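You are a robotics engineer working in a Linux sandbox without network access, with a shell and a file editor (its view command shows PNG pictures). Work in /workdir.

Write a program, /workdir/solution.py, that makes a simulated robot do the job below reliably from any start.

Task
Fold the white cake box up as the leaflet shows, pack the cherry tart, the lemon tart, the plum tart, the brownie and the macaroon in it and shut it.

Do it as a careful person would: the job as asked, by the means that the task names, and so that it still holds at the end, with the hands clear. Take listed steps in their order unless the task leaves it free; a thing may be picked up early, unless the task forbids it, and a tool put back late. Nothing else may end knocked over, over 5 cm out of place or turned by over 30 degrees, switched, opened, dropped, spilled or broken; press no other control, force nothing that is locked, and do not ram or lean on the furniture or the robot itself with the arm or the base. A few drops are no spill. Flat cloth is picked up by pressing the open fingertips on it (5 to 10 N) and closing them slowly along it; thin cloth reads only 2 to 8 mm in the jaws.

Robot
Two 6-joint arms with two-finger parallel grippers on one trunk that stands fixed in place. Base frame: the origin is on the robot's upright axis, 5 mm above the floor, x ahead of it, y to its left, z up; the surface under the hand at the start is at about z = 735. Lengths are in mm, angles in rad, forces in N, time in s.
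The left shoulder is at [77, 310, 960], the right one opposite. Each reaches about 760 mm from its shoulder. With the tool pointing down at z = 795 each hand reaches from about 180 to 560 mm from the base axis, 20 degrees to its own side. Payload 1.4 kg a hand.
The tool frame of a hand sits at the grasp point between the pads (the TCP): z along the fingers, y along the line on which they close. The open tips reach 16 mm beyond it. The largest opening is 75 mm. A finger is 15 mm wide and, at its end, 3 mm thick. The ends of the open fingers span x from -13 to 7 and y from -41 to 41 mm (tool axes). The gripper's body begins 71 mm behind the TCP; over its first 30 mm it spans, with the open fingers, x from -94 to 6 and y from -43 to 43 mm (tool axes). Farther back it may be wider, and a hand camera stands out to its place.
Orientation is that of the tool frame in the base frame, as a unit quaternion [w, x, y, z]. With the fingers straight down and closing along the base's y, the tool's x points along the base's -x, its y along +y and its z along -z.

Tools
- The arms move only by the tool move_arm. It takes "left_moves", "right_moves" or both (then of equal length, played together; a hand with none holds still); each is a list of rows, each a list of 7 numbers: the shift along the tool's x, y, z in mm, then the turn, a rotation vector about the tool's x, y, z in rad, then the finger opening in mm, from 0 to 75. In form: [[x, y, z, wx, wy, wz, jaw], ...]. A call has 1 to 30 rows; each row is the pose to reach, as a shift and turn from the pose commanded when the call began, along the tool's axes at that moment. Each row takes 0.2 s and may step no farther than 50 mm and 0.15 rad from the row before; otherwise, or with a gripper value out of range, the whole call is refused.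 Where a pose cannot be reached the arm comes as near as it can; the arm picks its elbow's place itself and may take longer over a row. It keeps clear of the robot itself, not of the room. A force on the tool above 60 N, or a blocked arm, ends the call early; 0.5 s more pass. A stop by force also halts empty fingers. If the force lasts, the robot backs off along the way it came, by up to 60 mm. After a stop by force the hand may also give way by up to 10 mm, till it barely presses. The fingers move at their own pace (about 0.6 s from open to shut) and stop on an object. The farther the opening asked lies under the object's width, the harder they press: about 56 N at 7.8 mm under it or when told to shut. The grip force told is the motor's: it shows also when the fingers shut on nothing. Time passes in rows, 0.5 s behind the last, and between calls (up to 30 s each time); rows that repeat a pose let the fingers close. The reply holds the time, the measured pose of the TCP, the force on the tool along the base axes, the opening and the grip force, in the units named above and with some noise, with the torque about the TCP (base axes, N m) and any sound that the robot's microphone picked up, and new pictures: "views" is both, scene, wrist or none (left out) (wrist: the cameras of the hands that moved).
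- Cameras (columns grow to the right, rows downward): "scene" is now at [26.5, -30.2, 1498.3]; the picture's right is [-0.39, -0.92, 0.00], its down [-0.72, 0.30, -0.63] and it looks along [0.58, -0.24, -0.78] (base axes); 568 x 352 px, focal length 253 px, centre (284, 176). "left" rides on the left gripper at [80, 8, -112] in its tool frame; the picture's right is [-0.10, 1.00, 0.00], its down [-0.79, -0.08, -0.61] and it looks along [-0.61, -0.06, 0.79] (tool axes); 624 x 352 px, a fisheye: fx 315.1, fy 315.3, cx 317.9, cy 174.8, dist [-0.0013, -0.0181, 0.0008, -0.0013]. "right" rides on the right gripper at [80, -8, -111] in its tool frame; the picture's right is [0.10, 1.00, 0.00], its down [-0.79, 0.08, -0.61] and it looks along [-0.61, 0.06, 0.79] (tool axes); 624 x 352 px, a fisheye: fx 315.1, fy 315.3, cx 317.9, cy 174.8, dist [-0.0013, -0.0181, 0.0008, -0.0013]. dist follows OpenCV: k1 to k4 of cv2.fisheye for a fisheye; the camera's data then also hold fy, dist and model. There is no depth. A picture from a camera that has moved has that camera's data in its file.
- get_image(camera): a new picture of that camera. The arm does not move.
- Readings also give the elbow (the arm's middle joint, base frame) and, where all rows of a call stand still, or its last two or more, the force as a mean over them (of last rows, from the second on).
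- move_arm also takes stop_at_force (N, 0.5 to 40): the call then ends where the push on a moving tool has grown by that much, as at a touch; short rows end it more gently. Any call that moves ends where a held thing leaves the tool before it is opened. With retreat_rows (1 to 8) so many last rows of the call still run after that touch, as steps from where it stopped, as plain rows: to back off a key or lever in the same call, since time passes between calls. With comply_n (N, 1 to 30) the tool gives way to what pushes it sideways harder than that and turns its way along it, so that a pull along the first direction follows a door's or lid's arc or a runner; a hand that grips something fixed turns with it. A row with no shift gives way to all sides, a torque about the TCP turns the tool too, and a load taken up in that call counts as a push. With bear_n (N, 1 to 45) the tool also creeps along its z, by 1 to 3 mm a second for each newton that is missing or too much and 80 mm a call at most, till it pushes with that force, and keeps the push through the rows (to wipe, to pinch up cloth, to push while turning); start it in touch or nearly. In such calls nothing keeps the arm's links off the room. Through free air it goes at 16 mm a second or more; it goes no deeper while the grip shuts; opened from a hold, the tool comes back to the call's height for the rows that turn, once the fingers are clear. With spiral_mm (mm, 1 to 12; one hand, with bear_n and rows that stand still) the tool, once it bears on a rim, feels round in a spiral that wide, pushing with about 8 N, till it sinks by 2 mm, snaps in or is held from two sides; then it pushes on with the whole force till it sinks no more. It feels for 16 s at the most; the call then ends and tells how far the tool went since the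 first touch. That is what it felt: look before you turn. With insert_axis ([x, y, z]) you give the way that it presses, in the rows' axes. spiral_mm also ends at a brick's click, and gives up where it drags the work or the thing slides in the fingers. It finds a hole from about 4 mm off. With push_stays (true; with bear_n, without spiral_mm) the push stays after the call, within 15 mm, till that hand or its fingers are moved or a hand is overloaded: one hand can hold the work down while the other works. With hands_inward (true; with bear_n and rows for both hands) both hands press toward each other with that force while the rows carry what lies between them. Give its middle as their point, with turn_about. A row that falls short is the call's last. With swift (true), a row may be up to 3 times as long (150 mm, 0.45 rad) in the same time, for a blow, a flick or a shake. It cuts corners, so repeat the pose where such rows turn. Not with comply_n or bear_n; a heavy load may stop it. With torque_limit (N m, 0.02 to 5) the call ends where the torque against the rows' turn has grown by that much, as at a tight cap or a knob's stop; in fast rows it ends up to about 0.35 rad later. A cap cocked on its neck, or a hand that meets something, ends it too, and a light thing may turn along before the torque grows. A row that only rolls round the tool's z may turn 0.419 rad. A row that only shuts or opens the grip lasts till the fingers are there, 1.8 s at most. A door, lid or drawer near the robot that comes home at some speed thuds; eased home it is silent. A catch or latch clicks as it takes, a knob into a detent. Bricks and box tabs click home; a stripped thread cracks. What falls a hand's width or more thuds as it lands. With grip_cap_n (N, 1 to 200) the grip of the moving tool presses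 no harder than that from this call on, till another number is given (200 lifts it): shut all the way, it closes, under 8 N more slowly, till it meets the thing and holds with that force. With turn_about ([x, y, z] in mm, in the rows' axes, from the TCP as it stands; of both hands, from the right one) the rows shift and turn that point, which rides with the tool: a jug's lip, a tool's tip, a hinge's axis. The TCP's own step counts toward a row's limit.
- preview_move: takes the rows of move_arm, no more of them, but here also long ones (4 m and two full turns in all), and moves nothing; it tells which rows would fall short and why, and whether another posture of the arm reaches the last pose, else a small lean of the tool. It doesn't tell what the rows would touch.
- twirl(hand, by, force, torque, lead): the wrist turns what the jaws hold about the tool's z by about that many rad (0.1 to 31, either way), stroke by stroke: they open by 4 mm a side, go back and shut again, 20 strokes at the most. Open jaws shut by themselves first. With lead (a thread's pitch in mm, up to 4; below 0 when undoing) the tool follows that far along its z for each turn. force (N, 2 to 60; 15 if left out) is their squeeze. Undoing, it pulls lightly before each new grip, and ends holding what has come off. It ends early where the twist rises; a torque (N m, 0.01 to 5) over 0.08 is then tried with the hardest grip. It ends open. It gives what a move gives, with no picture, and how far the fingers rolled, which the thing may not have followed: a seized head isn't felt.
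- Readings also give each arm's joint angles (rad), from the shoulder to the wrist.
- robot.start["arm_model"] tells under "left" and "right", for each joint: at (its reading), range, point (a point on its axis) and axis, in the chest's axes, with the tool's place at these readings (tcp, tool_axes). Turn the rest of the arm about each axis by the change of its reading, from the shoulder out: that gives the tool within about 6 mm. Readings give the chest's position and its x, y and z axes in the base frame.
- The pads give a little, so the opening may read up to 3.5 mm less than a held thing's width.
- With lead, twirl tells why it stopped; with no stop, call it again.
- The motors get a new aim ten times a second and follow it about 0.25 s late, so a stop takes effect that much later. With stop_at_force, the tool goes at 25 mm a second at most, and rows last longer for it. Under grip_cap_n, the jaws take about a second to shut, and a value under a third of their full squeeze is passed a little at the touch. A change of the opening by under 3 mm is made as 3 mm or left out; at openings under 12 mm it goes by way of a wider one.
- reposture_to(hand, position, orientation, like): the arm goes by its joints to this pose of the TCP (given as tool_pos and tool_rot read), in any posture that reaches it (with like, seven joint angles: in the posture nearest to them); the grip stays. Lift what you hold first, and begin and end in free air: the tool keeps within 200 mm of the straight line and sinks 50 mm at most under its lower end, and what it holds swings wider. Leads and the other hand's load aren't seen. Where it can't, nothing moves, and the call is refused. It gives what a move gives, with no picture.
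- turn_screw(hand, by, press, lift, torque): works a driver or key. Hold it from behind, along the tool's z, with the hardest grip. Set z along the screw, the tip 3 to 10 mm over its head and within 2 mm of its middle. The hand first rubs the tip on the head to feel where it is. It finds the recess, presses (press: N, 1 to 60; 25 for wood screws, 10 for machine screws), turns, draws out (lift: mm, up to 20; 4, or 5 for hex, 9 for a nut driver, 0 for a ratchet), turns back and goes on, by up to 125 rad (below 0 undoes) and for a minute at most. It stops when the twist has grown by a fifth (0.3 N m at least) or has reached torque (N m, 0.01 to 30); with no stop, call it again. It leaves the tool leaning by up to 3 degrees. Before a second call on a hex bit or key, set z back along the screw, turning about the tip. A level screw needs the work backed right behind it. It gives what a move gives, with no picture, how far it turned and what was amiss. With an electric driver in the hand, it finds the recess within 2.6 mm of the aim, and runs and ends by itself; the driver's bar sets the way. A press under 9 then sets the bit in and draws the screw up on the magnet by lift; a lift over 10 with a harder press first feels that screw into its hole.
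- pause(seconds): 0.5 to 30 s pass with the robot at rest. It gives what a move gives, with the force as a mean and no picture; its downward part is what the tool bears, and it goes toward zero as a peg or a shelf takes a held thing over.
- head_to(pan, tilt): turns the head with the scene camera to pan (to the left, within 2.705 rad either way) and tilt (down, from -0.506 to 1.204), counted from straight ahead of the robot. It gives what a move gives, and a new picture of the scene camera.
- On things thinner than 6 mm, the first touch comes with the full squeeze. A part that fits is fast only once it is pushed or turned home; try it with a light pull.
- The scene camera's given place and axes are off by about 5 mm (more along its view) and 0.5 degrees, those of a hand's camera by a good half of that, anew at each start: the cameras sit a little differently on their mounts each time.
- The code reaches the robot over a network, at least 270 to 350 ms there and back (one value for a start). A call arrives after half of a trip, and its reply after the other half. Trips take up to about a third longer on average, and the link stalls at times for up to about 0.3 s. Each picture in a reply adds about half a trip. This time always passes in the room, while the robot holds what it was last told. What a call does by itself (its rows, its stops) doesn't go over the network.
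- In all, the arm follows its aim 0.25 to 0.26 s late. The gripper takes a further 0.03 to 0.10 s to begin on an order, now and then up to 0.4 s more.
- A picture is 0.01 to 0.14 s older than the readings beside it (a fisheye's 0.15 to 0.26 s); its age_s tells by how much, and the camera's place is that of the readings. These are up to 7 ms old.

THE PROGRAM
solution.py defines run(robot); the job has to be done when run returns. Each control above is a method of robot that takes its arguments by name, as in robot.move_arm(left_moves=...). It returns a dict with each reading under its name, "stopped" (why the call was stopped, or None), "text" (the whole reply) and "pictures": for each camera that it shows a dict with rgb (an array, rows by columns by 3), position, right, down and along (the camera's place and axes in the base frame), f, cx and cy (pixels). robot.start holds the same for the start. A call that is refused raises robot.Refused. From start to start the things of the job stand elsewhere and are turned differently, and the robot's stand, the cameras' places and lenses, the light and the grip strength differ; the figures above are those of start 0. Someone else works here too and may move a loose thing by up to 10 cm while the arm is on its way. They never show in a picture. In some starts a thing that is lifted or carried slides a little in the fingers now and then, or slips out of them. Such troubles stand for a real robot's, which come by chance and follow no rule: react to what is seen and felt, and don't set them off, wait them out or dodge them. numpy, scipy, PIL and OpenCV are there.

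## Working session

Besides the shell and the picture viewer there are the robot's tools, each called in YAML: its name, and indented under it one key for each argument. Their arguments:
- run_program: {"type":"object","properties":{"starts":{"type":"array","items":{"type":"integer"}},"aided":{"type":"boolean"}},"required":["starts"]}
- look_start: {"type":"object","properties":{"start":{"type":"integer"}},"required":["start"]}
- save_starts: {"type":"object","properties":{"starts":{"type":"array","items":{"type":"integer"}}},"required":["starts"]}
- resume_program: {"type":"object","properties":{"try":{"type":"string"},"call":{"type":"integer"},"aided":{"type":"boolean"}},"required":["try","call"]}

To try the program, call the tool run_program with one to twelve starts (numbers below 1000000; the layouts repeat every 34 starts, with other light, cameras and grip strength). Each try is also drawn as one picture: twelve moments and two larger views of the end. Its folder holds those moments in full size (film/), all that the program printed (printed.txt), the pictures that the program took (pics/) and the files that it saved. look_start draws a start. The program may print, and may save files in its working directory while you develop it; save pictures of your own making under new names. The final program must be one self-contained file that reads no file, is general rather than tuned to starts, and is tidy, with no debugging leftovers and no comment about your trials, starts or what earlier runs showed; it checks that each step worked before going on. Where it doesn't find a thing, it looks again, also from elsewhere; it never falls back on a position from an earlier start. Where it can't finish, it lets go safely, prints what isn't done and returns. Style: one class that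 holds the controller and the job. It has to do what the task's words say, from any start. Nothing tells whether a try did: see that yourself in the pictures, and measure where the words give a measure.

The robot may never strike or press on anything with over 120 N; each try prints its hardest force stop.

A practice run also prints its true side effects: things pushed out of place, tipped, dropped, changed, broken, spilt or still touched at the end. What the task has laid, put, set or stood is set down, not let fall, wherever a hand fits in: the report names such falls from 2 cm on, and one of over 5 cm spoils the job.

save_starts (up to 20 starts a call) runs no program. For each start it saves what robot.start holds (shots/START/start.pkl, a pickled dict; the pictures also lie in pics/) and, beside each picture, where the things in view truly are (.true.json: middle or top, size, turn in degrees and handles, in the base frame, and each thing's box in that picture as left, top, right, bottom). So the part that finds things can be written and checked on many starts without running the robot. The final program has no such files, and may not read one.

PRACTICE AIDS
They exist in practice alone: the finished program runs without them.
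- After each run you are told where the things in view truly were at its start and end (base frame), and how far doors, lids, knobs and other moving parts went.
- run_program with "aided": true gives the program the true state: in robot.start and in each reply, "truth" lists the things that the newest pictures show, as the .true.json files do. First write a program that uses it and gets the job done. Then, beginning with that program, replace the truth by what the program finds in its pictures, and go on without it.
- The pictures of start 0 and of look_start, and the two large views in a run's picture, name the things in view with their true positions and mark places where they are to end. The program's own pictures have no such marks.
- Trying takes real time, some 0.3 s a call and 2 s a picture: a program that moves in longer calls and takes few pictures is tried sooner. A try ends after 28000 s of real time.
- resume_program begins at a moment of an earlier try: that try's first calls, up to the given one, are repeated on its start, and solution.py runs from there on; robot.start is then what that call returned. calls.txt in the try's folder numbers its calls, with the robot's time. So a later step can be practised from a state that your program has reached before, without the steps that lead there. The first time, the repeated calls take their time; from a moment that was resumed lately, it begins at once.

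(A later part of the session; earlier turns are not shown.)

run_program:
  starts: [178,174,192,173]
  aided: true

```text
start 178: the program ran to its end; ended at 448 s after 245 calls; force stops 0; side effects: plum tart broken; picture: runs/190_start178/film.png
truly, at the start (base frame, mm): white cake box middle [514.0, -183.0, 751.0], turned 151.0 degrees; cherry tart middle [535.0, 235.0, 772.0], turned 88.0 degrees; white cake box inside top [514.0, -185.0, 752.0], turned 151.0 degrees; lemon tart middle [531.0, 155.0, 772.0], turned 125.0 degrees; plum tart middle [527.0, 75.0, 772.0], turned 162.0 degrees; brownie middle [459.0, 203.0, 773.0], turned 96.0 degrees; macaroon middle [454.0, 113.0, 774.0], turned 88.0 degrees; white cake box right side middle [412.0, -126.0, 751.0], turned to 0.0 degrees (shut 90.0, open 0.0); white cake box right back ear middle [361.0, -220.0, 751.0], turned to 0.0 degrees (shut 90.0, open 0.0); white cake box right front ear middle [465.0, -31.0, 751.0], turned to 0.0 degrees (shut 90.0, open 0.0); white cake box right lid wing middle [318.0, -316.0, 751.0], turned to 0.0 degrees (shut 90.0, open 0.0); white cake box back wall middle [463.0, -277.0, 751.0], turned to -0.0 degrees (shut 90.0, open 0.0); white cake box front wall middle [566.0, -89.0, 751.0], turned to -0.0 degrees (shut 90.0, open 0.0); white cake box wall top middle [578.0, -68.0, 751.0], turned to -0.0 degrees (shut 90.0, open 0.0); cooling board middle [494.0, 156.0, 755.0], turned 178.0 degrees; white cake box inner wall middle [589.0, -48.0, 751.0], turned to 0.0 degrees (shut 90.0, open 0.0)
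truly, at the end (base frame, mm): white cake box middle [514.0, -183.0, 751.0], turned 151.0 degrees; cherry tart middle [550.0, 249.0, 772.0], turned 90.0 degrees; white cake box inside top [514.0, -185.0, 752.0], turned 151.0 degrees; lemon tart middle [530.0, 158.0, 772.0], turned 124.0 degrees; plum tart middle [532.0, 82.0, 772.0], turned 161.0 degrees; brownie middle [459.0, 206.0, 773.0], turned 97.0 degrees; macaroon middle [454.0, 113.0, 774.0], turned 88.0 degrees; cooling board middle [494.0, 157.0, 755.0], turned 178.0 degrees; white cake box right front ear middle [465.0, -31.0, 751.0], turned to 0.0 degrees (shut 90.0, open 0.0); white cake box inner wall middle [589.0, -48.0, 751.0], turned to 0.0 degrees (shut 90.0, open 0.0); white cake box wall top middle [578.0, -68.0, 751.0], turned to -0.0 degrees (shut 90.0, open 0.0); white cake box front wall middle [566.0, -89.0, 751.0], turned to -0.0 degrees (shut 90.0, open 0.0); white cake box right side middle [412.0, -126.0, 751.0], turned to 0.0 degrees (shut 90.0, open 0.0); white cake box left front ear middle [670.0, -144.0, 751.0], turned to 0.0 degrees (shut 90.0, open 0.0); white cake box right back ear middle [361.0, -220.0, 751.0], turned to 0.0 degrees (shut 90.0, open 0.0)
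truly, parts that move: white cake box right side turns from 90 (shut) to 0 (open) degrees: 0 at the start, 0 to 0 on the way, 0 at the end; white cake box right back ear turns from 90 (shut) to 0 (open) degrees: 0 at the start, 0 to 0 on the way, 0 at the end; white cake box right front ear turns from 90 (shut) to 0 (open) degrees: 0 at the start, 0 to 0 on the way, 0 at the end; white cake box right lid wing turns from 90 (shut) to 0 (open) degrees: 0 at the start, 0 to 0 on the way, 0 at the end; white cake box back wall turns from 90 (shut) to 0 (open) degrees: -0 at the start, -0 to -0 on the way, -0 at the end; white cake box front wall turns from 90 (shut) to 0 (open) degrees: -0 at the start, -0 to -0 on the way, -0 at the end; white cake box wall top turns from 90 (shut) to 0 (open) degrees: -0 at the start, -0 to -0 on the way, -0 at the end; white cake box inner wall turns from 90 (shut) to 0 (open) degrees: 0 at the start, 0 to 0 on the way, 0 at the end

start 174: the program ran to its end; ended at 247 s after 133 calls; force stops 0; side effects: none; picture: runs/190_start174/film.png
truly, at the start (base frame, mm): white cake box middle [488.0, -15.0, 742.0], turned 171.0 degrees; cherry tart middle [450.0, 364.0, 763.0], turned 177.0 degrees; white cake box inside top [488.0, -17.0, 743.0], turned 171.0 degrees; lemon tart middle [530.0, 359.0, 763.0], turned -146.0 degrees; plum tart middle [609.0, 355.0, 763.0], turned -109.0 degrees; brownie middle [481.0, 288.0, 764.0], turned -175.0 degrees; macaroon middle [571.0, 282.0, 765.0], turned 177.0 degrees; white cake box right side middle [372.0, 4.0, 742.0], turned to 0.0 degrees (shut 90.0, open 0.0); white cake box right back ear middle [355.0, -102.0, 742.0], turned to 0.0 degrees (shut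 90.0, open 0.0); white cake box right front ear middle [390.0, 111.0, 742.0], turned to 0.0 degrees (shut 90.0, open 0.0); white cake box right lid wing middle [348.0, -207.0, 742.0], turned to 0.0 degrees (shut 90.0, open 0.0); white cake box back wall middle [471.0, -121.0, 742.0], turned to -0.0 degrees (shut 90.0, open 0.0); white cake box front wall middle [505.0, 91.0, 742.0], turned to -0.0 degrees (shut 90.0, open 0.0); cooling board middle [528.0, 322.0, 746.0], turned -93.0 degrees; white cake box wall top middle [509.0, 114.0, 742.0], turned to -0.0 degrees (shut 90.0, open 0.0); white cake box inner wall middle [513.0, 137.0, 742.0], turned to 0.0 degrees (shut 90.0, open 0.0)
truly, at the end (base frame, mm): white cake box middle [488.0, -15.0, 742.0], turned 171.0 degrees; cherry tart middle [445.0, 366.0, 763.0], turned 179.0 degrees; white cake box inside top [488.0, -17.0, 743.0], turned 171.0 degrees; lemon tart middle [528.0, 360.0, 763.0], turned -146.0 degrees; plum tart middle [609.0, 355.0, 763.0], turned -108.0 degrees; brownie middle [485.0, 289.0, 764.0], turned -176.0 degrees; macaroon middle [601.0, 287.0, 765.0], turned 176.0 degrees; cooling board middle [528.0, 322.0, 746.0], turned -93.0 degrees; white cake box inner wall middle [513.0, 137.0, 742.0], turned to 0.0 degrees (shut 90.0, open 0.0); white cake box wall top middle [509.0, 114.0, 742.0], turned to -0.0 degrees (shut 90.0, open 0.0); white cake box right front ear middle [390.0, 111.0, 742.0], turned to 0.0 degrees (shut 90.0, open 0.0); white cake box front wall middle [505.0, 91.0, 742.0], turned to -0.0 degrees (shut 90.0, open 0.0); white cake box left front ear middle [621.0, 74.0, 742.0], turned to 0.0 degrees (shut 90.0, open 0.0); white cake box right side middle [372.0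, 4.0, 742.0], turned to 0.0 degrees (shut 90.0, open 0.0); white cake box left side middle [604.0, -34.0, 742.0], turned to 0.0 degrees (shut 90.0, open 0.0); white cake box lid flap middle [439.0, -318.0, 742.0], turned to 0.0 degrees (shut 90.0, open 0.0)
truly, parts that move: white cake box right side turns from 90 (shut) to 0 (open) degrees: 0 at the start, 0 to 0 on the way, 0 at the end; white cake box right back ear turns from 90 (shut) to 0 (open) degrees: 0 at the start, 0 to 0 on the way, 0 at the end; white cake box right front ear turns from 90 (shut) to 0 (open) degrees: 0 at the start, 0 to 0 on the way, 0 at the end; white cake box right lid wing turns from 90 (shut) to 0 (open) degrees: 0 at the start, 0 to 0 on the way, 0 at the end; white cake box back wall turns from 90 (shut) to 0 (open) degrees: -0 at the start, -0 to -0 on the way, -0 at the end; white cake box front wall turns from 90 (shut) to 0 (open) degrees: -0 at the start, -0 to -0 on the way, -0 at the end; white cake box wall top turns from 90 (shut) to 0 (open) degrees: -0 at the start, -0 to -0 on the way, -0 at the end; white cake box inner wall turns from 90 (shut) to 0 (open) degrees: 0 at the start, 0 to 0 on the way, 0 at the end

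start 192: the program ran to its end; ended at 379 s after 208 calls; force stops 0; side effects: brownie broken; picture: runs/190_start192/film.png
truly, at the start (base frame, mm): white cake box middle [452.0, 43.0, 740.0], turned 165.0 degrees; cherry tart middle [435.0, 278.0, 761.0], turned -17.0 degrees; white cake box inside top [452.0, 41.0, 741.0], turned 165.0 degrees; lemon tart middle [358.0, 302.0, 761.0], turned 20.0 degrees; plum tart middle [282.0, 326.0, 761.0], turned 57.0 degrees; brownie middle [423.0, 360.0, 762.0], turned -9.0 degrees; macaroon middle [337.0, 387.0, 763.0], turned -17.0 degrees; white cake box right back ear middle [312.0, -30.0, 740.0], turned to 0.0 degrees (shut 90.0, open 0.0); cooling board middle [369.0, 337.0, 744.0], turned 73.0 degrees; white cake box right side middle [339.0, 73.0, 740.0], turned to 0.0 degrees (shut 90.0, open 0.0); white cake box right lid wing middle [294.0, -135.0, 740.0], turned to 0.0 degrees (shut 90.0, open 0.0); white cake box back wall middle [425.0, -61.0, 740.0], turned to -0.0 degrees (shut 90.0, open 0.0); white cake box right front ear middle [367.0, 178.0, 740.0], turned to 0.0 degrees (shut 90.0, open 0.0); white cake box lid middle [399.0, -159.0, 740.0], turned to 0.0 degrees (shut 90.0, open 0.0); white cake box front wall middle [479.0, 147.0, 740.0], turned to -0.0 degrees (shut 90.0, open 0.0); white cake box wall top middle [485.0, 170.0, 740.0], turned to -0.0 degrees (shut 90.0, open 0.0)
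truly, at the end (base frame, mm): white cake box middle [452.0, 43.0, 740.0], turned 165.0 degrees; cherry tart middle [431.0, 280.0, 761.0], turned -14.0 degrees; white cake box inside top [452.0, 41.0, 741.0], turned 165.0 degrees; lemon tart middle [356.0, 303.0, 761.0], turned 20.0 degrees; plum tart middle [279.0, 325.0, 761.0], turned 59.0 degrees; brownie middle [430.0, 361.0, 762.0], turned -8.0 degrees; macaroon middle [337.0, 387.0, 763.0], turned -17.0 degrees; cooling board middle [369.0, 337.0, 744.0], turned 73.0 degrees; white cake box inner wall middle [491.0, 193.0, 740.0], turned to 0.0 degrees (shut 90.0, open 0.0); white cake box right front ear middle [367.0, 178.0, 740.0], turned to 0.0 degrees (shut 90.0, open 0.0); white cake box wall top middle [485.0, 170.0, 740.0], turned to -0.0 degrees (shut 90.0, open 0.0); white cake box front wall middle [479.0, 147.0, 740.0], turned to -0.0 degrees (shut 90.0, open 0.0); white cake box left front ear middle [593.0, 119.0, 740.0], turned to 0.0 degrees (shut 90.0, open 0.0); white cake box right side middle [339.0, 73.0, 740.0], turned to 0.0 degrees (shut 90.0, open 0.0); white cake box lid flap middle [374.0, -254.0, 740.0], turned to 0.0 degrees (shut 90.0, open 0.0); white cake box left side middle [565.0, 13.0, 740.0], turned to 0.0 degrees (shut 90.0, open 0.0)
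truly, parts that move: white cake box right back ear turns from 90 (shut) to 0 (open) degrees: 0 at the start, 0 to 0 on the way, 0 at the end; white cake box right side turns from 90 (shut) to 0 (open) degrees: 0 at the start, 0 to 0 on the way, 0 at the end; white cake box right lid wing turns from 90 (shut) to 0 (open) degrees: 0 at the start, 0 to 0 on the way, 0 at the end; white cake box back wall turns from 90 (shut) to 0 (open) degrees: -0 at the start, -0 to -0 on the way, -0 at the end; white cake box right front ear turns from 90 (shut) to 0 (open) degrees: 0 at the start, 0 to 0 on the way, 0 at the end; white cake box lid turns from 90 (shut) to 0 (open) degrees: 0 at the start, 0 to 0 on the way, 0 at the end; white cake box front wall turns from 90 (shut) to 0 (open) degrees: -0 at the start, -0 to -0 on the way, -0 at the end; white cake box wall top turns from 90 (shut) to 0 (open) degrees: -0 at the start, -0 to -0 on the way, -0 at the end

start 173: the program ran to its end; ended at 289 s after 148 calls; force stops 0; side effects: none; picture: runs/190_start173/film.png
truly, at the start (base frame, mm): white cake box middle [359.0, -301.0, 733.0], turned -158.0 degrees; cherry tart middle [356.0, 164.0, 754.0], turned 152.0 degrees; white cake box inside top [360.0, -302.0, 734.0], turned -158.0 degrees; lemon tart middle [426.0, 126.0, 754.0], turned -171.0 degrees; plum tart middle [496.0, 88.0, 754.0], turned -134.0 degrees; brownie middle [352.0, 82.0, 755.0], turned 160.0 degrees; macaroon middle [431.0, 39.0, 756.0], turned 152.0 degrees; white cake box front wall middle [319.0, -202.0, 733.0], turned to -0.1 degrees (shut 90.0, open 0.0); white cake box wall top middle [310.0, -179.0, 733.0], turned to 0.0 degrees (shut 90.0, open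 0.0); white cake box inner wall middle [301.0, -158.0, 733.0], turned to 0.0 degrees (shut 90.0, open 0.0); white cake box left front ear middle [426.0, -156.0, 733.0], turned to -0.0 degrees (shut 90.0, open 0.0); white cake box left side middle [468.0, -257.0, 733.0], turned to -0.0 degrees (shut 90.0, open 0.0); white cake box right front ear middle [210.0, -244.0, 733.0], turned to -0.0 degrees (shut 90.0, open 0.0); white cake box right side middle [251.0, -345.0, 733.0], turned to -0.0 degrees (shut 90.0, open 0.0); white cake box back wall middle [400.0, -400.0, 733.0], turned to -0.0 degrees (shut 90.0, open 0.0); white cake box left back ear middle [507.0, -356.0, 733.0], turned to 0.0 degrees (shut 90.0, open 0.0)
truly, at the end (base frame, mm): white cake box middle [359.0, -301.0, 733.0], turned -158.0 degrees; cherry tart middle [352.0, 162.0, 754.0], turned 152.0 degrees; white cake box inside top [360.0, -302.0, 734.0], turned -158.0 degrees; lemon tart middle [423.0, 127.0, 754.0], turned -169.0 degrees; plum tart middle [493.0, 88.0, 754.0], turned -134.0 degrees; brownie middle [348.0, 78.0, 755.0], turned 159.0 degrees; macaroon middle [430.0, 40.0, 756.0], turned 152.0 degrees; cooling board middle [408.0, 95.0, 737.0], turned -118.0 degrees; white cake box inner wall middle [301.0, -158.0, 733.0], turned to 0.0 degrees (shut 90.0, open 0.0); white cake box left front ear middle [426.0, -156.0, 733.0], turned to -0.0 degrees (shut 90.0, open 0.0); white cake box wall top middle [310.0, -179.0, 733.0], turned to 0.0 degrees (shut 90.0, open 0.0); white cake box front wall middle [319.0, -202.0, 733.0], turned to -0.1 degrees (shut 90.0, open 0.0); white cake box right front ear middle [210.0, -244.0, 733.0], turned to -0.0 degrees (shut 90.0, open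 0.0); white cake box left side middle [468.0, -257.0, 733.0], turned to -0.0 degrees (shut 90.0, open 0.0); white cake box right side middle [251.0, -345.0, 733.0], turned to -0.0 degrees (shut 90.0, open 0.0)
truly, parts that move: white cake box front wall turns from 90 (shut) to 0 (open) degrees: -0.1 at the start, -0.1 to -0.1 on the way, -0.1 at the end; white cake box wall top turns from 90 (shut) to 0 (open) degrees: 0 at the start, 0 to 0 on the way, 0 at the end; white cake box inner wall turns from 90 (shut) to 0 (open) degrees: 0 at the start, 0 to 0 on the way, 0 at the end; white cake box left front ear turns from 90 (shut) to 0 (open) degrees: -0 at the start, -0 to -0 on the way, -0 at the end; white cake box left side turns from 90 (shut) to 0 (open) degrees: -0 at the start, -0 to -0 on the way, -0 at the end; white cake box right front ear turns from 90 (shut) to 0 (open) degrees: -0 at the start, -0 to -0 on the way, -0 at the end; white cake box right side turns from 90 (shut) to 0 (open) degrees: -0 at the start, -0 to -0 on the way, -0 at the end; white cake box back wall turns from 90 (shut) to 0 (open) degrees: -0 at the start, -0 to -0 on the way, -0 at the end
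```

```bash
cd /workdir; for d in runs/190_*; do echo $d; grep -E ' p[0-9]| up |FAIL|EXC|!!|END' $d/notes.txt | cut -c1-150; done; cat /tmp/et1.txt | sed 's/_start/_/' | python3 -c "
import sys,re
n=0
for l in sys.stdin:
    n+=1
    m=re.search(r'true +(\S+) s *(\S+) \|.*B +(\S+) s *(\S+) .*true +(\S+) s *(\S+) C +(\S+) s *(\S+)',l)
    if not m: print(l,end=''); continue
    v=list(map(float,m.groups()))
    if max(abs(v[0]-v[2]),abs(v[1]-v[3]),abs(v[4]-v[6]),abs(v[5]-v[7]))>6.5 and v[0]>-60: print(l,end='')
print(n)"
```

```text
runs/190_start173
 28 cherry tart p25 45.6>43.9/0.0 44.7>43.1/1.2 43.8>42.4/0.8 42.9>42.9/1.0 42.0>41.2/2.3
 29    up 41.2 2.5
 46 !! stopped in row 4 (right hand): the held thing left the tool; the commanded  set_jaws
 47 cherry tart p25 45.6>43.9/0.0 44.7>43.1/1.1 43.8>42.4/1.7 42.9>43.3/0.3 42.0>39.5/5.0
 48    up 40.9 3.0
 70 !! stopped in row 4 (right hand): the held thing left the tool; the commanded  set_jaws
 73 lemon tart p25 45.6>44.3/1.7 44.7>43.7/1.8 43.8>43.1/2.2 42.9>42.9/2.2 46.5>46.0/0.1
 74    up 43.3 2.2
 86 lemon tart p25 46.5>46.4/0.1 45.6>44.5/1.4 44.7>43.7/1.3 43.8>43.1/2.3
 87    up 43.1 2.1
103 plum tart p25 46.5>45.2/1.2 45.6>44.1/1.5 44.7>43.5/2.3
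104    up 43.5 2.3
115 plum tart p25 46.5>46.5/0.0 45.6>44.8/1.0 44.7>43.5/2.5
116    up 43.5 2.4
132 brownie p25 40.5>39.5/0.8 39.6>40.5/0.1 38.7>39.3/1.5 37.8>37.0/2.6
133    up 37.0 2.3
144 brownie p25 40.5>40.9/0.0 39.6>38.2/1.3 38.7>37.6/2.2 37.8>36.7/2.8
145    up 36.7 2.9
148 END t 289 cpu 9
runs/190_start174
 18 cherry tart p35 46.5>45.4/0.6 45.6>44.7/2.2 44.7>44.1/2.9
 19    up 44.1 2.9
 28 cherry tart p35 46.5>46.1/0.0 45.6>44.5/2.1 44.7>43.9/3.0
 29    up 43.9 2.9
 44 lemon tart p35 46.5>47.1/0.0 45.6>44.5/2.0 44.7>43.9/2.4
 45    up 43.9 2.7
 54 lemon tart p35 46.5>45.1/0.8 45.6>44.5/1.8 44.7>43.3/3.5
 55    up 43.3 3.7
 68 plum tart p35 46.5>47.3/0.0 45.6>44.7/1.5 44.7>43.6/4.0
 69    up 43.6 4.1
 78 plum tart p35 46.5>45.8/0.5 45.6>44.2/2.4
 79    up 44.2 3.1
 96 !! stopped in row 2 (left hand): the held thing left the tool; the commanded p set_jaws
 99 !! stopped in row 3 (left hand): the held thing left the tool; the commanded p set_jaws
102 !! stopped in row 4 (left hand): the held thing left the tool; the commanded p set_jaws
109 brownie p35 36.0>35.0/0.2 35.1>35.2/0.6 38.7>38.4/0.0 37.8>37.4/0.1 36.9>36.9/0.6
110    up 32.8 2.7
123 !! stopped in row 3 (left hand): the held thing left the tool; the commanded p set_jaws
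128 !! stopped in row 4 (left hand): the held thing left the tool; the commanded p set_jaws
129 brownie p35 37.8>36.3/0.5 36.9>37.3/1.0 40.5>40.7/0.0 39.6>39.3/0.1 35.1>34.1/3.5
130    up 33.8 0.6
133 END t 247 cpu 9
runs/190_start178
 26 cherry tart p59 46.5>45.9/0.1 45.6>44.3/1.1 44.7>43.2/0.8 43.8>42.7/1.3 42.9>41.3/2.3
 27    up 41.3 2.2
 40 !! stopped in row 4 (right hand): the held thing left the tool; the commanded  set_jaws
 43 !! stopped in row 4 (right hand): the held thing left the tool; the commanded  set_jaws
 46 !! stopped in row 4 (right hand): the held thing left the tool; the commanded  set_jaws
 69 FAIL the jaws did not close on the cherry tart ['close_on:2444', 'close_on:2101']
 94 !! stopped in row 3 (right hand): the held thing left the tool; the commanded  set_jaws
 97 !! stopped in row 3 (right hand): the held thing left the tool; the commanded  set_jaws
100 !! stopped in row 4 (right hand): the held thing left the tool; the commanded  set_jaws
101 lemon tart p44 43.8>42.9/1.4 42.9>40.5/2.2 46.5>46.2/0.0 42.0>42.1/0.8 41.1>39.7/2.1
102    up 39.7 2.4
117 lemon tart p44 46.5>45.6/0.1 45.6>44.0/2.2 44.7>43.7/0.5 43.8>42.9/0.5 42.9>42.7/15.2
118    up 43.2 0.1
138 !! stopped in row 2 (right hand): the held thing left the tool; the commanded  set_jaws
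141 !! stopped in row 4 (right hand): the held thing left the tool; the commanded  set_jaws
144 !! stopped in row 4 (right hand): the held thing left the tool; the commanded  set_jaws
147 !! stopped in row 4 (right hand): the held thing left the tool; the commanded  set_jaws
150 !! stopped in row 4 (right hand): the held thing left the tool; the commanded  set_jaws
153 !! stopped in row 4 (right hand): the held thing left the tool; the commanded  set_jaws
156 !! stopped in row 4 (right hand): the held thing left the tool; the commanded  set_jaws
159 !! stopped in row 4 (right hand): the held thing left the tool; the commanded  set_jaws
162 !! stopped in row 4 (right hand): the held thing left the tool; the commanded  set_jaws
165 !! stopped in row 4 (right hand): the held thing left the tool; the commanded  set_jaws
166 plum tart p35 42.0>42.1/0.0 37.5>37.5/1.2 36.6>37.5/1.1 40.2>40.8/0.0 35.7>34.3/2.4
167    up 34.3 2.3
194 !! stopped in row 3 (right hand): the held thing left the tool; the commanded  set_jaws
197 !! stopped in row 4 (right hand): the held thing left the tool; the commanded  set_jaws
200 !! stopped in row 4 (right hand): the held thing left the tool; the commanded  set_jaws
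205 !! stopped in row 4 (right hand): the held thing left the tool; the commanded  set_jaws
206 plum tart p35 35.7>36.2/0.1 34.8>34.8/1.3 38.4>37.8/0.1 37.5>37.0/0.0 33.0>32.9/2.3
207    up 32.9 2.0
226 !! stopped in row 4 (right hand): the held thing left the tool; the commanded  set_jaws
227 brownie p52 40.5>40.0/0.2 39.6>38.3/0.9 38.7>39.2/0.7 37.8>35.9/3.0
228    up 36.5 3.0
241 brownie p52 40.5>40.5/0.1 39.6>38.9/1.2 38.7>38.6/0.3 37.8>35.9/39.6
242    up 37.8 1.4
245 END t 448 cpu 10
runs/190_start192
 17 !! stopped in row 3 (left hand): the held thing left the tool; the commanded p set_jaws
 20 !! stopped in row 3 (left hand): the held thing left the tool; the commanded p set_jaws
 23 !! stopped in row 4 (left hand): the held thing left the tool; the commanded p set_jaws
 24 cherry tart p25 45.6>46.1/0.1 44.7>44.2/3.7 48.3>47.7/0.1 43.8>44.2/1.0 42.9>42.9/3.1
 25    up 42.9 2.0
 38 !! stopped in row 3 (left hand): the held thing left the tool; the commanded p set_jaws
 39 cherry tart p25 46.5>45.8/0.1 45.6>44.2/1.1 44.7>43.5/2.1 43.8>42.9/2.2 42.9>41.0/4.1
 40    up 41.6 3.7
 58 lemon tart p25 46.5>44.8/0.8 45.6>44.2/1.1 44.7>43.5/2.1 43.8>43.2/2.3
 59    up 43.2 2.2
 72 !! stopped in row 4 (left hand): the held thing left the tool; the commanded p set_jaws
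 75 !! stopped in row 4 (left hand): the held thing left the tool; the commanded p set_jaws
 76 lemon tart p25 44.7>43.5/2.1 43.8>44.2/0.9 42.9>42.9/3.9 46.5>47.0/0.1 42.0>40.6/3.6
 77    up 40.6 3.4
 99 !! stopped in row 4 (left hand): the held thing left the tool; the commanded p set_jaws
100 plum tart p25 46.5>45.8/0.1 45.6>44.2/1.2 44.7>43.5/1.8 43.8>43.2/2.0 42.9>42.6/1.8
101    up 42.9 2.4
112 !! stopped in row 4 (left hand): the held thing left the tool; the commanded p set_jaws
115 !! stopped in row 4 (left hand): the held thing left the tool; the commanded p set_jaws
118 !! stopped in row 4 (left hand): the held thing left the tool; the commanded p set_jaws
119 plum tart p25 44.7>43.5/1.3 43.8>41.6/4.3 47.4>47.7/0.0 42.9>43.2/1.9 42.0>42.2/2.2
120    up 42.2 3.0
146 !! stopped in row 4 (left hand): the held thing left the tool; the commanded p set_jaws
149 !! stopped in row 4 (left hand): the held thing left the tool; the commanded p set_jaws
152 !! stopped in row 4 (left hand): the held thing left the tool; the commanded p set_jaws
157 !! stopped in row 4 (left hand): the held thing left the tool; the commanded p set_jaws
160 brownie p25 33.3>33.3/2.2 36.9>37.1/0.2 36.0>36.5/0.0 31.5>31.7/2.0 30.6>31.4/2.5
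161    up 31.4 2.3
192 !! stopped in row 3 (left hand): the held thing left the tool; the commanded p set_jaws
195 !! stopped in row 4 (left hand): the held thing left the tool; the commanded p set_jaws
198 !! stopped in row 3 (left hand): the held thing left the tool; the commanded p set_jaws
203 !! stopped in row 4 (left hand): the held thing left the tool; the commanded p set_jaws
204 brownie p25 27.9>28.2/1.5 27.0>26.9/2.8 30.6>31.0/0.5 29.7>29.1/0.8 25.2>25.0/4.8
205    up 25.0 5.4
208 END t 379 cpu 9
178_150 125 fearL | true   -6 s 85 | A  | B   -7 s 86 25/35 | true   -5 s 85 C TROUBLE
175_152 93 bearR | true  -20 s 87 | A  | B   -2 s 85 12/17 | true  -46 s 74 C  -48 s 74 17/33
175_155 77 bearR | true    0 s 82 | A  | B    3 s 72 13/29 | true   90 s 82 C   90 s 81 26/34
117
```

```bash
cd /workdir && ls dev && cat dev/fin.sh && cat dev/mk.sh && wc -l dev/p*.py && cat dev/p1_arm.py
```

```text
an1.py
an2.py
an3.py
an4.py
an5.py
an6.py
an7.py
an8.py
an_arms.py
base0.py
bx.py
c.py
cam.py
dbg.py
ds.py
e_dent.py
e_dr.py
e_ear.py
e_ear2.py
e_ears.py
e_flat.py
e_g6.py
e_g7.py
e_grip.py
e_grip2.py
e_grip3.py
e_grip4.py
e_grip5.py
e_half.py
e_l0.py
e_l1.py
e_mu.py
e_part.py
e_pr.py
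e_r1.py
e_roll.py
e_se.py
e_shut.py
e_sq.py
e_stub.py
e_var.py
e_x.py
earsim.py
ed.py
en.py
ends.py
er.py
et.py
exp.py
exp1.py
exp_arms.py
exp_click.py
exp_horn.py
exp_lift.py
exp_lift2.py
exp_pack.py
exp_roll.py
exp_shut.py
exp_stroke.py
exp_stroke2.py
exp_tuck.py
fake.py
fin.sh
final_1.py
final_2.py
fk.sh
fl.py
fs.py
ga.py
gp.py
gq.py
gr.py
gs.py
gv.py
gw.py
inside.py
jt.py
kin.py
last_dev_build.py
lib.py
logs.py
lp.py
ls.py
ls2.py
mac.py
map.py
mk.sh
mont.py
mv.py
nt.sh
old
old_p1.txt
ortho.py
ov.py
p0_head.py
p1_arm.py
p2_see.py
p3_survey.py
p4_fold.py
p5_plan.py
p6_pack.py
p7_shut.py
p8_job.py
part.sh
pd.py
pd2.py
pd3.py
pl.py
pr.py
pt.py
pv.py
reach.py
rl.py
sk.py
sl.py
sm.sh
sq.sh
st_bend.py
st_first.py
t_.py
t_col.py
t_drag.py
t_far.py
t_find.py
t_first.py
t_inner.py
t_like.py
t_n2.py
t_n3.py
t_near.py
t_pack.py
t_press.py
t_roll.py
t_roll2.py
t_sc.py
t_see.py
t_shut.py
t_tex.py
t_tip.py
t_x.py
tab.py
tab2.py
tips.py
tk.py
tp.py
tr.py
truetip.py
vis.py
zoom.py
#!/bin/bash
# builds the final file
cd /workdir; python3 - <<'P'
import glob,re
t=''.join(open(f).read() for f in sorted(glob.glob('dev/p[0-9]_*.py')))
t=re.sub(r'; rep\(self,.*','',t).replace('"""\n\nclass CakeBoxPacker','"""\n\n\nclass CakeBoxPacker')
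t=t.rstrip()+'\n\n\ndef run(robot):\n    CakeBoxPacker(robot).work()\n'
open('solution.py','w').write(t); print(len(t.split('\n')),'lines; longest',max(map(len,t.split('\n'))), 'rep(' in t)
P
python3 -c "import solution"; python3 -m pyflakes solution.py 2>&1 | head; md5sum solution.py
#!/bin/bash
# mk.sh [expfile] [run folder, call number to resume after]
cd /workdir; cat dev/p[0-9]*_*.py dev/dbg.py > dev/lib.py; cat dev/lib.py ${1:-dev/exp.py} > solution.py
if [ -n "$2" ]; then python3 - "$2" "$3" >> solution.py <<'P'
import sys,pickle,base64,zlib
L=pickle.load(open(sys.argv[1]+'/log.pkl','rb')); e=[e for _,_,e in L if e and e['n']==int(sys.argv[2])+1][0]
print('STATE=%r'%base64.b64encode(zlib.compress(pickle.dumps(e['pre']))))
P
fi
python3 -c "import solution"
   331 dev/p0_head.py
   342 dev/p1_arm.py
   286 dev/p2_see.py
   114 dev/p3_survey.py
   571 dev/p4_fold.py
   208 dev/p5_plan.py
   303 dev/p6_pack.py
   139 dev/p7_shut.py
    79 dev/p8_job.py
    20 dev/pd.py
    43 dev/pd2.py
    17 dev/pd3.py
    10 dev/pl.py
    16 dev/pr.py
    12 dev/pt.py
    10 dev/pv.py
  2501 total

class CakeBoxPacker:
    def __init__(self, robot):
        self.robot = robot
        self.reading = dict(robot.start)
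        self.chest = np.array([0, 0, robot.start['chest position'][2]])
        self.mount = {hand: np.zeros(3) for hand in HANDS}
        self.x = np.zeros(35 + len(NAMES))
        offsets = [.015, .025, .025, .035, .035, .05]
        self.P = np.diag(np.r_[[300, 300, 12, .001, .001, 2], offsets, SLACK_SD, offsets, SLACK_SD,
                               [5, 5, 7, .009, .009, .009], [.01] * (len(NAMES) - 1)] ** 2)
        self.x[[*PLACE, 2]] = *WORKPLACE, 740.
        self.aim, self.goal = {}, {}
        for hand in HANDS:
            self.aim[hand], self.goal[hand] = self.joints(hand), Way(self.tool(hand), 75.)
        self.rims = self.rim_points()
        self.skin = self.skin_points()
        self.hulls = [ConvexHull(part).equations for part in [FINGER] + BODY]
        self.scenery = {}
        self.table = self.free = np.full(GRID.shape[:2], 100, np.float32)
        self.calibrated, self.adrift = set(), set()
        self.board = np.zeros(GRID.shape[:2], bool)
        self.white, self.loose, self.packed = {}, {}, {}
        self.clicks = self.failures = 0
        self.slippery = self.stubborn = False

    # ------------------------------------------------------------------ kinematics

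    def forward(self, hand, q):
        """The tool's pose at these joint angles, the Jacobian, and a point on each joint's axis."""
        R, t = np.eye(3), self.chest
        points, axes = np.empty((6, 3)), np.empty((6, 3))
        for i in range(6):
            points[i], axes[i] = R @ AXIS_POINTS[i] + t, R @ AXES[i]
            R = R @ rotation(AXES[i] * q[i])
            t = points[i] - R @ AXIS_POINTS[i]
        mirror = MIRROR[hand]
        tool = mirror @ pose(R, t) @ TOOL @ mirror
        points, axes = apply(mirror, points), apply(mirror, axes) * mirror[1, 1]
        return tool, np.vstack([np.cross(axes, tool[:3, 3] - points).T, axes.T]), points

    def solve(self, hand, target, leeway=0.):
        """The joint readings that truly put the tool at the target; None if there are none."""
        M = MIRROR[hand] @ nudged(target, -self.x[SLACK[hand]]) @ MIRROR[hand] @ inverse(TOOL)
        wrist = apply(M, AXIS_POINTS[5]) - self.chest - AXIS_POINTS[0]
        swing = np.arctan2(wrist[1], wrist[0])
        R = rotation(-swing * UP) @ M[:3, :3]
        pitch, bend, roll = np.arctan2(R[0, 1], R[2, 1]), np.arccos(np.clip(R[1, 1], -1, 1)), np.arctan2(R[1, 0], -R[1, 2])
        pitch = (pitch + np.pi / 2) % (2 * np.pi) - np.pi / 2
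        out, up = np.hypot(*wrist[:2]) - 20 - 74 * np.sin(pitch), wrist[2] - 74 * np.cos(pitch)
        upper, fore, kink = 264., np.hypot(60, 245), np.arctan2(60, 245)
        cosine = (out ** 2 + up ** 2 - upper ** 2 - fore ** 2) / (2 * upper * fore)
        if abs(cosine) > 1:
            return None
        elbow = np.arccos(cosine)
        shoulder = np.arctan2(out, up) - np.arctan2(fore * np.sin(elbow), upper + fore * cosine)
        q = np.array([swing, shoulder, elbow + kink, pitch - shoulder - elbow - kink, bend, roll]) - self.x[OFFSETS[hand]]
        return q if np.all((q > SPAN[0] - leeway) & (q < SPAN[1] + leeway)) else None

    def joints(self, hand):
        return np.delete(self.reading[hand + '_joint angles'], 2)

    def read_tool(self, hand):
        return pose(self.forward(hand, self.joints(hand))[0][:3, :3], self.reading[hand + '_tool_pos'])

    def tool(self, hand, x=None):
        """Where the tool truly is, as far as the filter knows."""
        x = self.x if x is None else x
        q = self.joints(hand)
        bent = gap(self.forward(hand, q)[0], self.forward(hand, q + x[OFFSETS[hand]])[0])
        return nudged(nudged(self.read_tool(hand), bent), x[SLACK[hand]])

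    # ------------------------------------------------------------------ motion

    def call(self, name, **arguments):
        before = {hand: self.read_tool(hand) for hand in HANDS}
        reply = getattr(self.robot, name)(**arguments)
        self.reading.update(reply)
        self.clicks += sum(line.count('click') for line in reply['text'].splitlines() if line.startswith('heard'))
        for hand in HANDS:
            moved = gap(before[hand], self.read_tool(hand))
            keep = np.exp(-np.linalg.norm(moved[:3]) / 200 - np.linalg.norm(moved[3:]))
            part = SLACK[hand]
            self.x[part] *= keep
            self.P[part] *= keep
            self.P[:, part] *= keep
            self.P[part, part] += np.diag((1 - keep ** 2) * SLACK_SD ** 2)
        return reply

    def rows(self, hand, ways, speed):
        """Waypoints cut into steps of one row each."""
        rows, here = [], self.goal[hand]
        for way in ways:
            way = way._replace(jaw=here.jaw if way.jaw is None else way.jaw)
            twist, stride = gap(here.pose, way.pose), .2 * (way.speed or speed)
            count = int(np.ceil(max(np.linalg.norm(twist[:3]) / min(stride, 40), np.abs(way.push - here.push)[:3].max() / 8,
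                                    np.linalg.norm(twist[3:]) / min(.12, stride / 120), 1)))
            rows += [Way(nudged(here.pose, twist * share), way.jaw, here.push + (way.push - here.push) * share)
                     for share in np.arange(1, count + 1) / count]
            here = way
        return rows

    def give(self, hand, q, push):
        """How far the soft joints give under a push."""
        return push @ self.forward(hand, q)[1] / STIFFNESS if push.any() else np.zeros(6)

    def sprung(self, hand, q, push):
        """The command under which the joints rest at q and exert the push, or as much of it as they may."""
        give = self.give(hand, q, push)
        return q + give * MOST_GIVE / max(MOST_GIVE, *np.abs(give))

    def aims(self, hand, rows):
        """The joint angles to command for the rows, each joint led by its friction."""
        aims, at, lead = [], self.joints(hand), 0.
        for row in rows:
            q = self.solve(hand, row.pose, leeway=.1)
            if q is None:
                raise Trouble(f'the {hand} arm cannot reach a pose')
            want = np.clip((q - at) / .003, -1, 1)
            lead = np.where(np.abs(want) > .1, want, .6 * lead)
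            at = np.clip(at, q + (lead - 1) * JOINT_LAG, q + (lead + 1) * JOINT_LAG)
            aims.append(self.sprung(hand, q, row.push) + lead * JOINT_LAG)
        return np.clip(aims, SPAN[0] + .004, SPAN[1] - .004)

    def note_rows(self, hand, aims, goals, text):
        """Keeps track of a hand's command. A row that falls short is a call's last, and is gone only in part."""
        aims, goals = [self.aim[hand], *aims], [self.goal[hand], *goals]
        short = re.search(r'row (\d+): [^;]*; short by ([\d.]+) mm', text)
        row = int(short[1]) if short else -1
        self.aim[hand], self.goal[hand] = aims[row], goals[row]
        if short and f'{hand} hand out of reach' in text:
            step = np.linalg.norm(gap(*(self.forward(hand, q)[0] for q in aims[row - 1:row + 1]))[:3])
            self.aim[hand] = aims[row] + (aims[row - 1] - aims[row]) * min(1, float(short[2]) / max(step, 1))
            self.goal[hand] = goals[row - 1]
            self.adrift.add(hand)

    def note_halt(self):
        """After a stop the robot commands the hands to where they are."""
        for hand in HANDS:
            self.aim[hand], self.goal[hand] = self.joints(hand), Way(self.tool(hand), self.goal[hand].jaw)
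            self.adrift.add(hand)

    def move(self, speed=200., hold=0, views=None, grip=None, slips=4, **ways):
        """Takes one or both hands through their waypoints, and holds the last for some rows.

        The robot stops when the card slides out of a grip; the move is then taken up again, so many times at most.
        """
        rows = {hand: self.rows(hand, way, speed) for hand, way in ways.items()}
        count = max(map(len, rows.values())) + hold
        rows = {hand: own + own[-1:] * (count - len(own)) for hand, own in rows.items()}
        aims = {hand: np.vstack([self.aim[hand], self.aims(hand, own)]) for hand, own in rows.items()}
        poses = {hand: [self.forward(hand, q)[0] for q in own] for hand, own in aims.items()}
        places = [0.]
        for k in range(count):
            size = np.max([np.linalg.norm(gap(own[k], own[k + 1]).reshape(2, 3), axis=1) / [48, .144] for own in poses.values()])
            places += list(np.linspace(k, k + 1, int(size) + 2)[1:])
        for first in range(1, len(places), 30):
            part = places[first:first + 30]
            arguments = {'views': views} if views and part[-1] == count else {}
            if grip:
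                arguments['grip_cap_n'] = grip
            sent = {hand: np.transpose([np.interp(part, range(count + 1), own) for own in aims[hand].T]) for hand in rows}
            for hand in rows:
                back = inverse(self.forward(hand, self.aim[hand])[0])
                moves = [back @ self.forward(hand, q)[0] for q in sent[hand]]
                arguments[hand + '_moves'] = [[*map(float, M[:3, 3]), *map(float, rotvec(M[:3, :3])),
                                               float(rows[hand][int(np.ceil(place)) - 1].jaw)] for M, place in zip(moves, part)]
            reply = self.call('move_arm', **arguments)
            for hand in rows:
                self.note_rows(hand, sent[hand], [rows[hand][int(np.ceil(place)) - 1] for place in part], reply['text'])
            if reply['stopped']:
                rest = {hand: [way] for hand, way in self.goal.items() if way.push.any()}
                self.note_halt()
                slip = re.search(r'row (\d+).*left the tool', reply['stopped'])
                if not (slip and slips):
                    raise Trouble(f"a move ended early ({reply['stopped']})")
                done = min(int(part[int(slip[1]) - 1]), count - 1)
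                return self.move(speed, 0, views, grip, slips - 1, **rest | {hand: own[done:] for hand, own in rows.items()})
            if 'out of reach' in reply['text']:
                raise Trouble('a move fell short')
        return reply

    # ------------------------------------------------------------------ keeping clear

    @staticmethod
    def skin_points():
        """Points all over the flat blank, for each panel."""
        skin = {}
        for name, (_, _, _, outline) in PANELS.items():
            low, high = np.min(outline, 0) + .5, np.max(outline, 0) - .5
            grid = np.stack(np.meshgrid(*(np.linspace(a, b, int((b - a) / 11) + 2) for a, b in zip(low, high))), -1)
            grid = grid.reshape(-1, 2)[inside(outline, grid.reshape(-1, 2))]
            skin[name] = np.c_[grid, np.full(len(grid), CARD / 2)]
        return skin

    def box_points(self, x=None):
        box = self.box(x)
        return np.vstack([apply(box @ M, self.skin[name]) for name, M in self.panel_poses(x).items()])

    def arm_points(self, hand, way=None):
        """Points all over a hand and points along its arm's links: as they are now, or at a waypoint."""
        q = self.joints(hand) if way is None else self.solve(hand, way.pose, leeway=.1)
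        tool, _, joints = self.forward(hand, q + self.x[OFFSETS[hand]])
        finger = FILLED[0] + [0, (way or self.goal[hand]).jaw / 2, 0]
        return (apply(tool, np.vstack([finger, finger * [1, -1, 1], *FILLED[1:]])),
                np.linspace(joints[1:4], joints[2:5], 6).reshape(-1, 3))

    def off_trunk(self, hand, way):
        """How far from the trunk the hand is commanded at a waypoint."""
        q = self.solve(hand, way.pose, leeway=.1)
        if q is None:
            return -1000.
        x, y, z = (apply(self.forward(hand, self.sprung(hand, q, way.push))[0], np.vstack(self.hand_parts(way.jaw))) - self.chest).T
        return np.max([x - 178, np.minimum(z + 50, x - 110), np.abs(y) - 470], 0).min()

    def clearance(self, hand, way, points, other=None):
        """How far a hand and its arm stay from the points, the trunk and the other arm (at a waypoint, if given)."""
        to_trunk = self.off_trunk(hand, way)
        if to_trunk < -100:
            return to_trunk
        other_parts, other_links = self.arm_points(OTHER[hand], other)
        local = apply(inverse(way.pose), np.vstack([points, other_parts]))
        local = local[np.abs(local - [0, 0, -87]).max(1) < 170]
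        finger = np.c_[local[:, 0], np.abs(local[:, 1]) - way.jaw / 2, local[:, 2]]
        room = [(own @ hull[:, :3].T + hull[:, 3]).max(1).min(initial=60)
                for own, hull in zip([finger] + [local] * len(BODY), self.hulls)]
        parts, links = self.arm_points(hand, way)
        high = points[points[:, 2] > links[:, 2].min() - 110]
        room += [cdist(links, high).min(initial=110) - 50, cdist(links, other_links).min() - 100,
                 cdist(links, other_parts).min() - 55, cdist(parts, other_links).min() - 55]
        return min(to_trunk, *room)

    def ease(self, hand, way):
        """How far a waypoint lies inside the arm's reach, roughly in mm."""
        q = self.solve(hand, way.pose)
        if q is None:
            return -1000.
        both = np.array([q, self.sprung(hand, q, way.push)])
        to_stretch = 516 * (1 - np.cos((both[:, 2].min() - .24) / 2))
        to_stops = np.minimum(both - SPAN[0], SPAN[1] - both) - [.03, .03, .03, .03, .08, .03]
        return min(1.5 * (to_stretch - 2), 300 * to_stops.min(), 23 + 130 * (MOST_GIVE - np.abs(self.give(hand, q, way.push)).max()))

    def room(self, hand, ways, points, other=None):
        """The least ease and clearance along waypoints, and table under the fingertips where they press down.

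        The other hand is taken to be parked, or at the waypoint given.
        """
        least = 1000.
        for way in ways:
            least = min(least, self.ease(hand, way))
            if way.push[2] < -10:
                tips = apply(way.pose, TIP + np.outer([-.5, .5], [0, way.jaw, 0]))
                least = min(least, sample(self.table, cells(tips)[None]).min())
            if least < 0:
                return least
        for way in ways:
            least = min(least, self.clearance(hand, way, points, other or PARKED[OTHER[hand]]))
            if least < 0:
                break
        return least

    def roomiest(self, options, room):
        """The first option with ample room (a later one after failures), else the one with the most: its room and itself."""
        best, ample = (-1000., None), 0
        for option in options:
            own = room(option)
            if own > min(best[0], AMPLE):
                best = (own, option)
            ample += own > AMPLE
            if ample > self.failures:
                break
        return best

    def obstacles(self, box=True):
        points = np.vstack([np.zeros((0, 3)), *self.scenery.values(), *([self.box_points(), self.contents()] if box else [])])
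        return points[points[:, 2] > self.x[2] + 6]

    def lifted(self, hand, M, height):
        """The pose raised, and drawn in towards the shoulder as far as its reach needs."""
        inward = unit((SHOULDER[hand] - M[:3, 3]) * [1, 1, 0])
        for shift in (0, 1, -1, 2, -2, 3, 4, 6):
            raised = pose(p=height * (UP + shift * inward / 8)) @ M
            if not height or self.ease(hand, Way(raised)) > 0:
                return raised
        return None

    def route(self, hand, target, jaw):
        """Waypoints up, across and down to the target that keep as clear of everything as can be."""
        here, points, routes = self.goal[hand], self.obstacles(), []
        tightest = min(self.clearance(hand, Way(here.pose, here.jaw), points[:0]), 0) - 5
        for level in self.x[2] + np.array([45, 90, 140, 200, 260, 320]):
            ends = [self.lifted(hand, M, max(0., level - M[2, 3])) for M in (here.pose, target)]
            a, b = (None if M is None else self.solve(hand, M, leeway=.1) for M in ends)
            if a is None or b is None:
                continue
            if min(self.clearance(hand, Way(*row[:2]), points[:0]) for row in self.rows(hand, [Way(ends[0])], 200)) < tightest:
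                break
            across = [Way(nudged(self.forward(hand, q + self.x[OFFSETS[hand]])[0], self.x[SLACK[hand]]), jaw)
                      for q in np.linspace(a, b, int(np.abs(b - a).max() / .08) + 2)]
            lowest = min(apply(way.pose, np.vstack(self.hand_parts(jaw)))[:, 2].min() for way in across) - self.x[2]
            room = min(lowest, *(self.clearance(hand, way, points) for way in across))
            routes.append((room, [Way(ends[0], here.jaw), *across[1:], Way(target, jaw, speed=120)]))
            if room > 18:
                break
        room, ways = max(routes, key=lambda route: route[0], default=(-1, None))
        if room < 0:
            raise Trouble(f'there is no clear way for the {hand} hand')
        return ways

    def travel(self, hand, target, jaw, **options):
        """Takes a hand to a pose in free air. After a stop, which shifts the arm's command, that is set anew there."""
        ways = self.route(hand, target, jaw)
        if hand in self.adrift:
            self.move(**{hand: ways})
            tool, ways = self.forward(hand, self.aim[hand])[0], ways[-1:]
            self.call('reposture_to', hand=hand, position=tool[:3, 3].tolist(), like=np.insert(self.aim[hand], 2, 0).tolist(),
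                      orientation=np.roll(Rotation.from_matrix(tool[:3, :3]).as_quat(), 1).tolist())
            self.adrift.remove(hand)
        return self.move(**{hand: ways}, **options)

    def park(self, *hands):
        for hand in hands:
            if hand in self.adrift or np.abs(gap(self.goal[hand].pose, PARKED[hand].pose)).max() > .01:
                self.travel(hand, PARKED[hand].pose, 75., grip=200)

    @staticmethod
    def downward(hand, point, roll=0., lean=0.):
        """Axes of a hand over a point: its camera turned by roll from the shoulder's side, its fingers leaning away."""
        out = unit((point - SHOULDER[hand]) * [1, 1, 0])
        across = np.cross(UP, out)
        return about(across, -lean) @ about(UP, roll) @ np.array([-out, across, -UP]).T

    def vantage(self, hand, point, distance, rolls=(0, 40, -40, 80, -80)):
        """A clear pose from which the hand's camera sees the point, just above the fingertips."""
        points = self.obstacles()
        for lean in (0, 15, -15, 30, 45, 58):
            for roll in rolls:
                R = self.downward(hand, point, roll, lean)
                M = pose(R, point - R @ ([80, 0, -112] + distance * unit([-.52, 0, 1])))
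                if self.room(hand, [Way(M, 75.)], points) > 12:
                    return M
        raise Trouble(f'the {hand} camera cannot be brought to look at a place')
```

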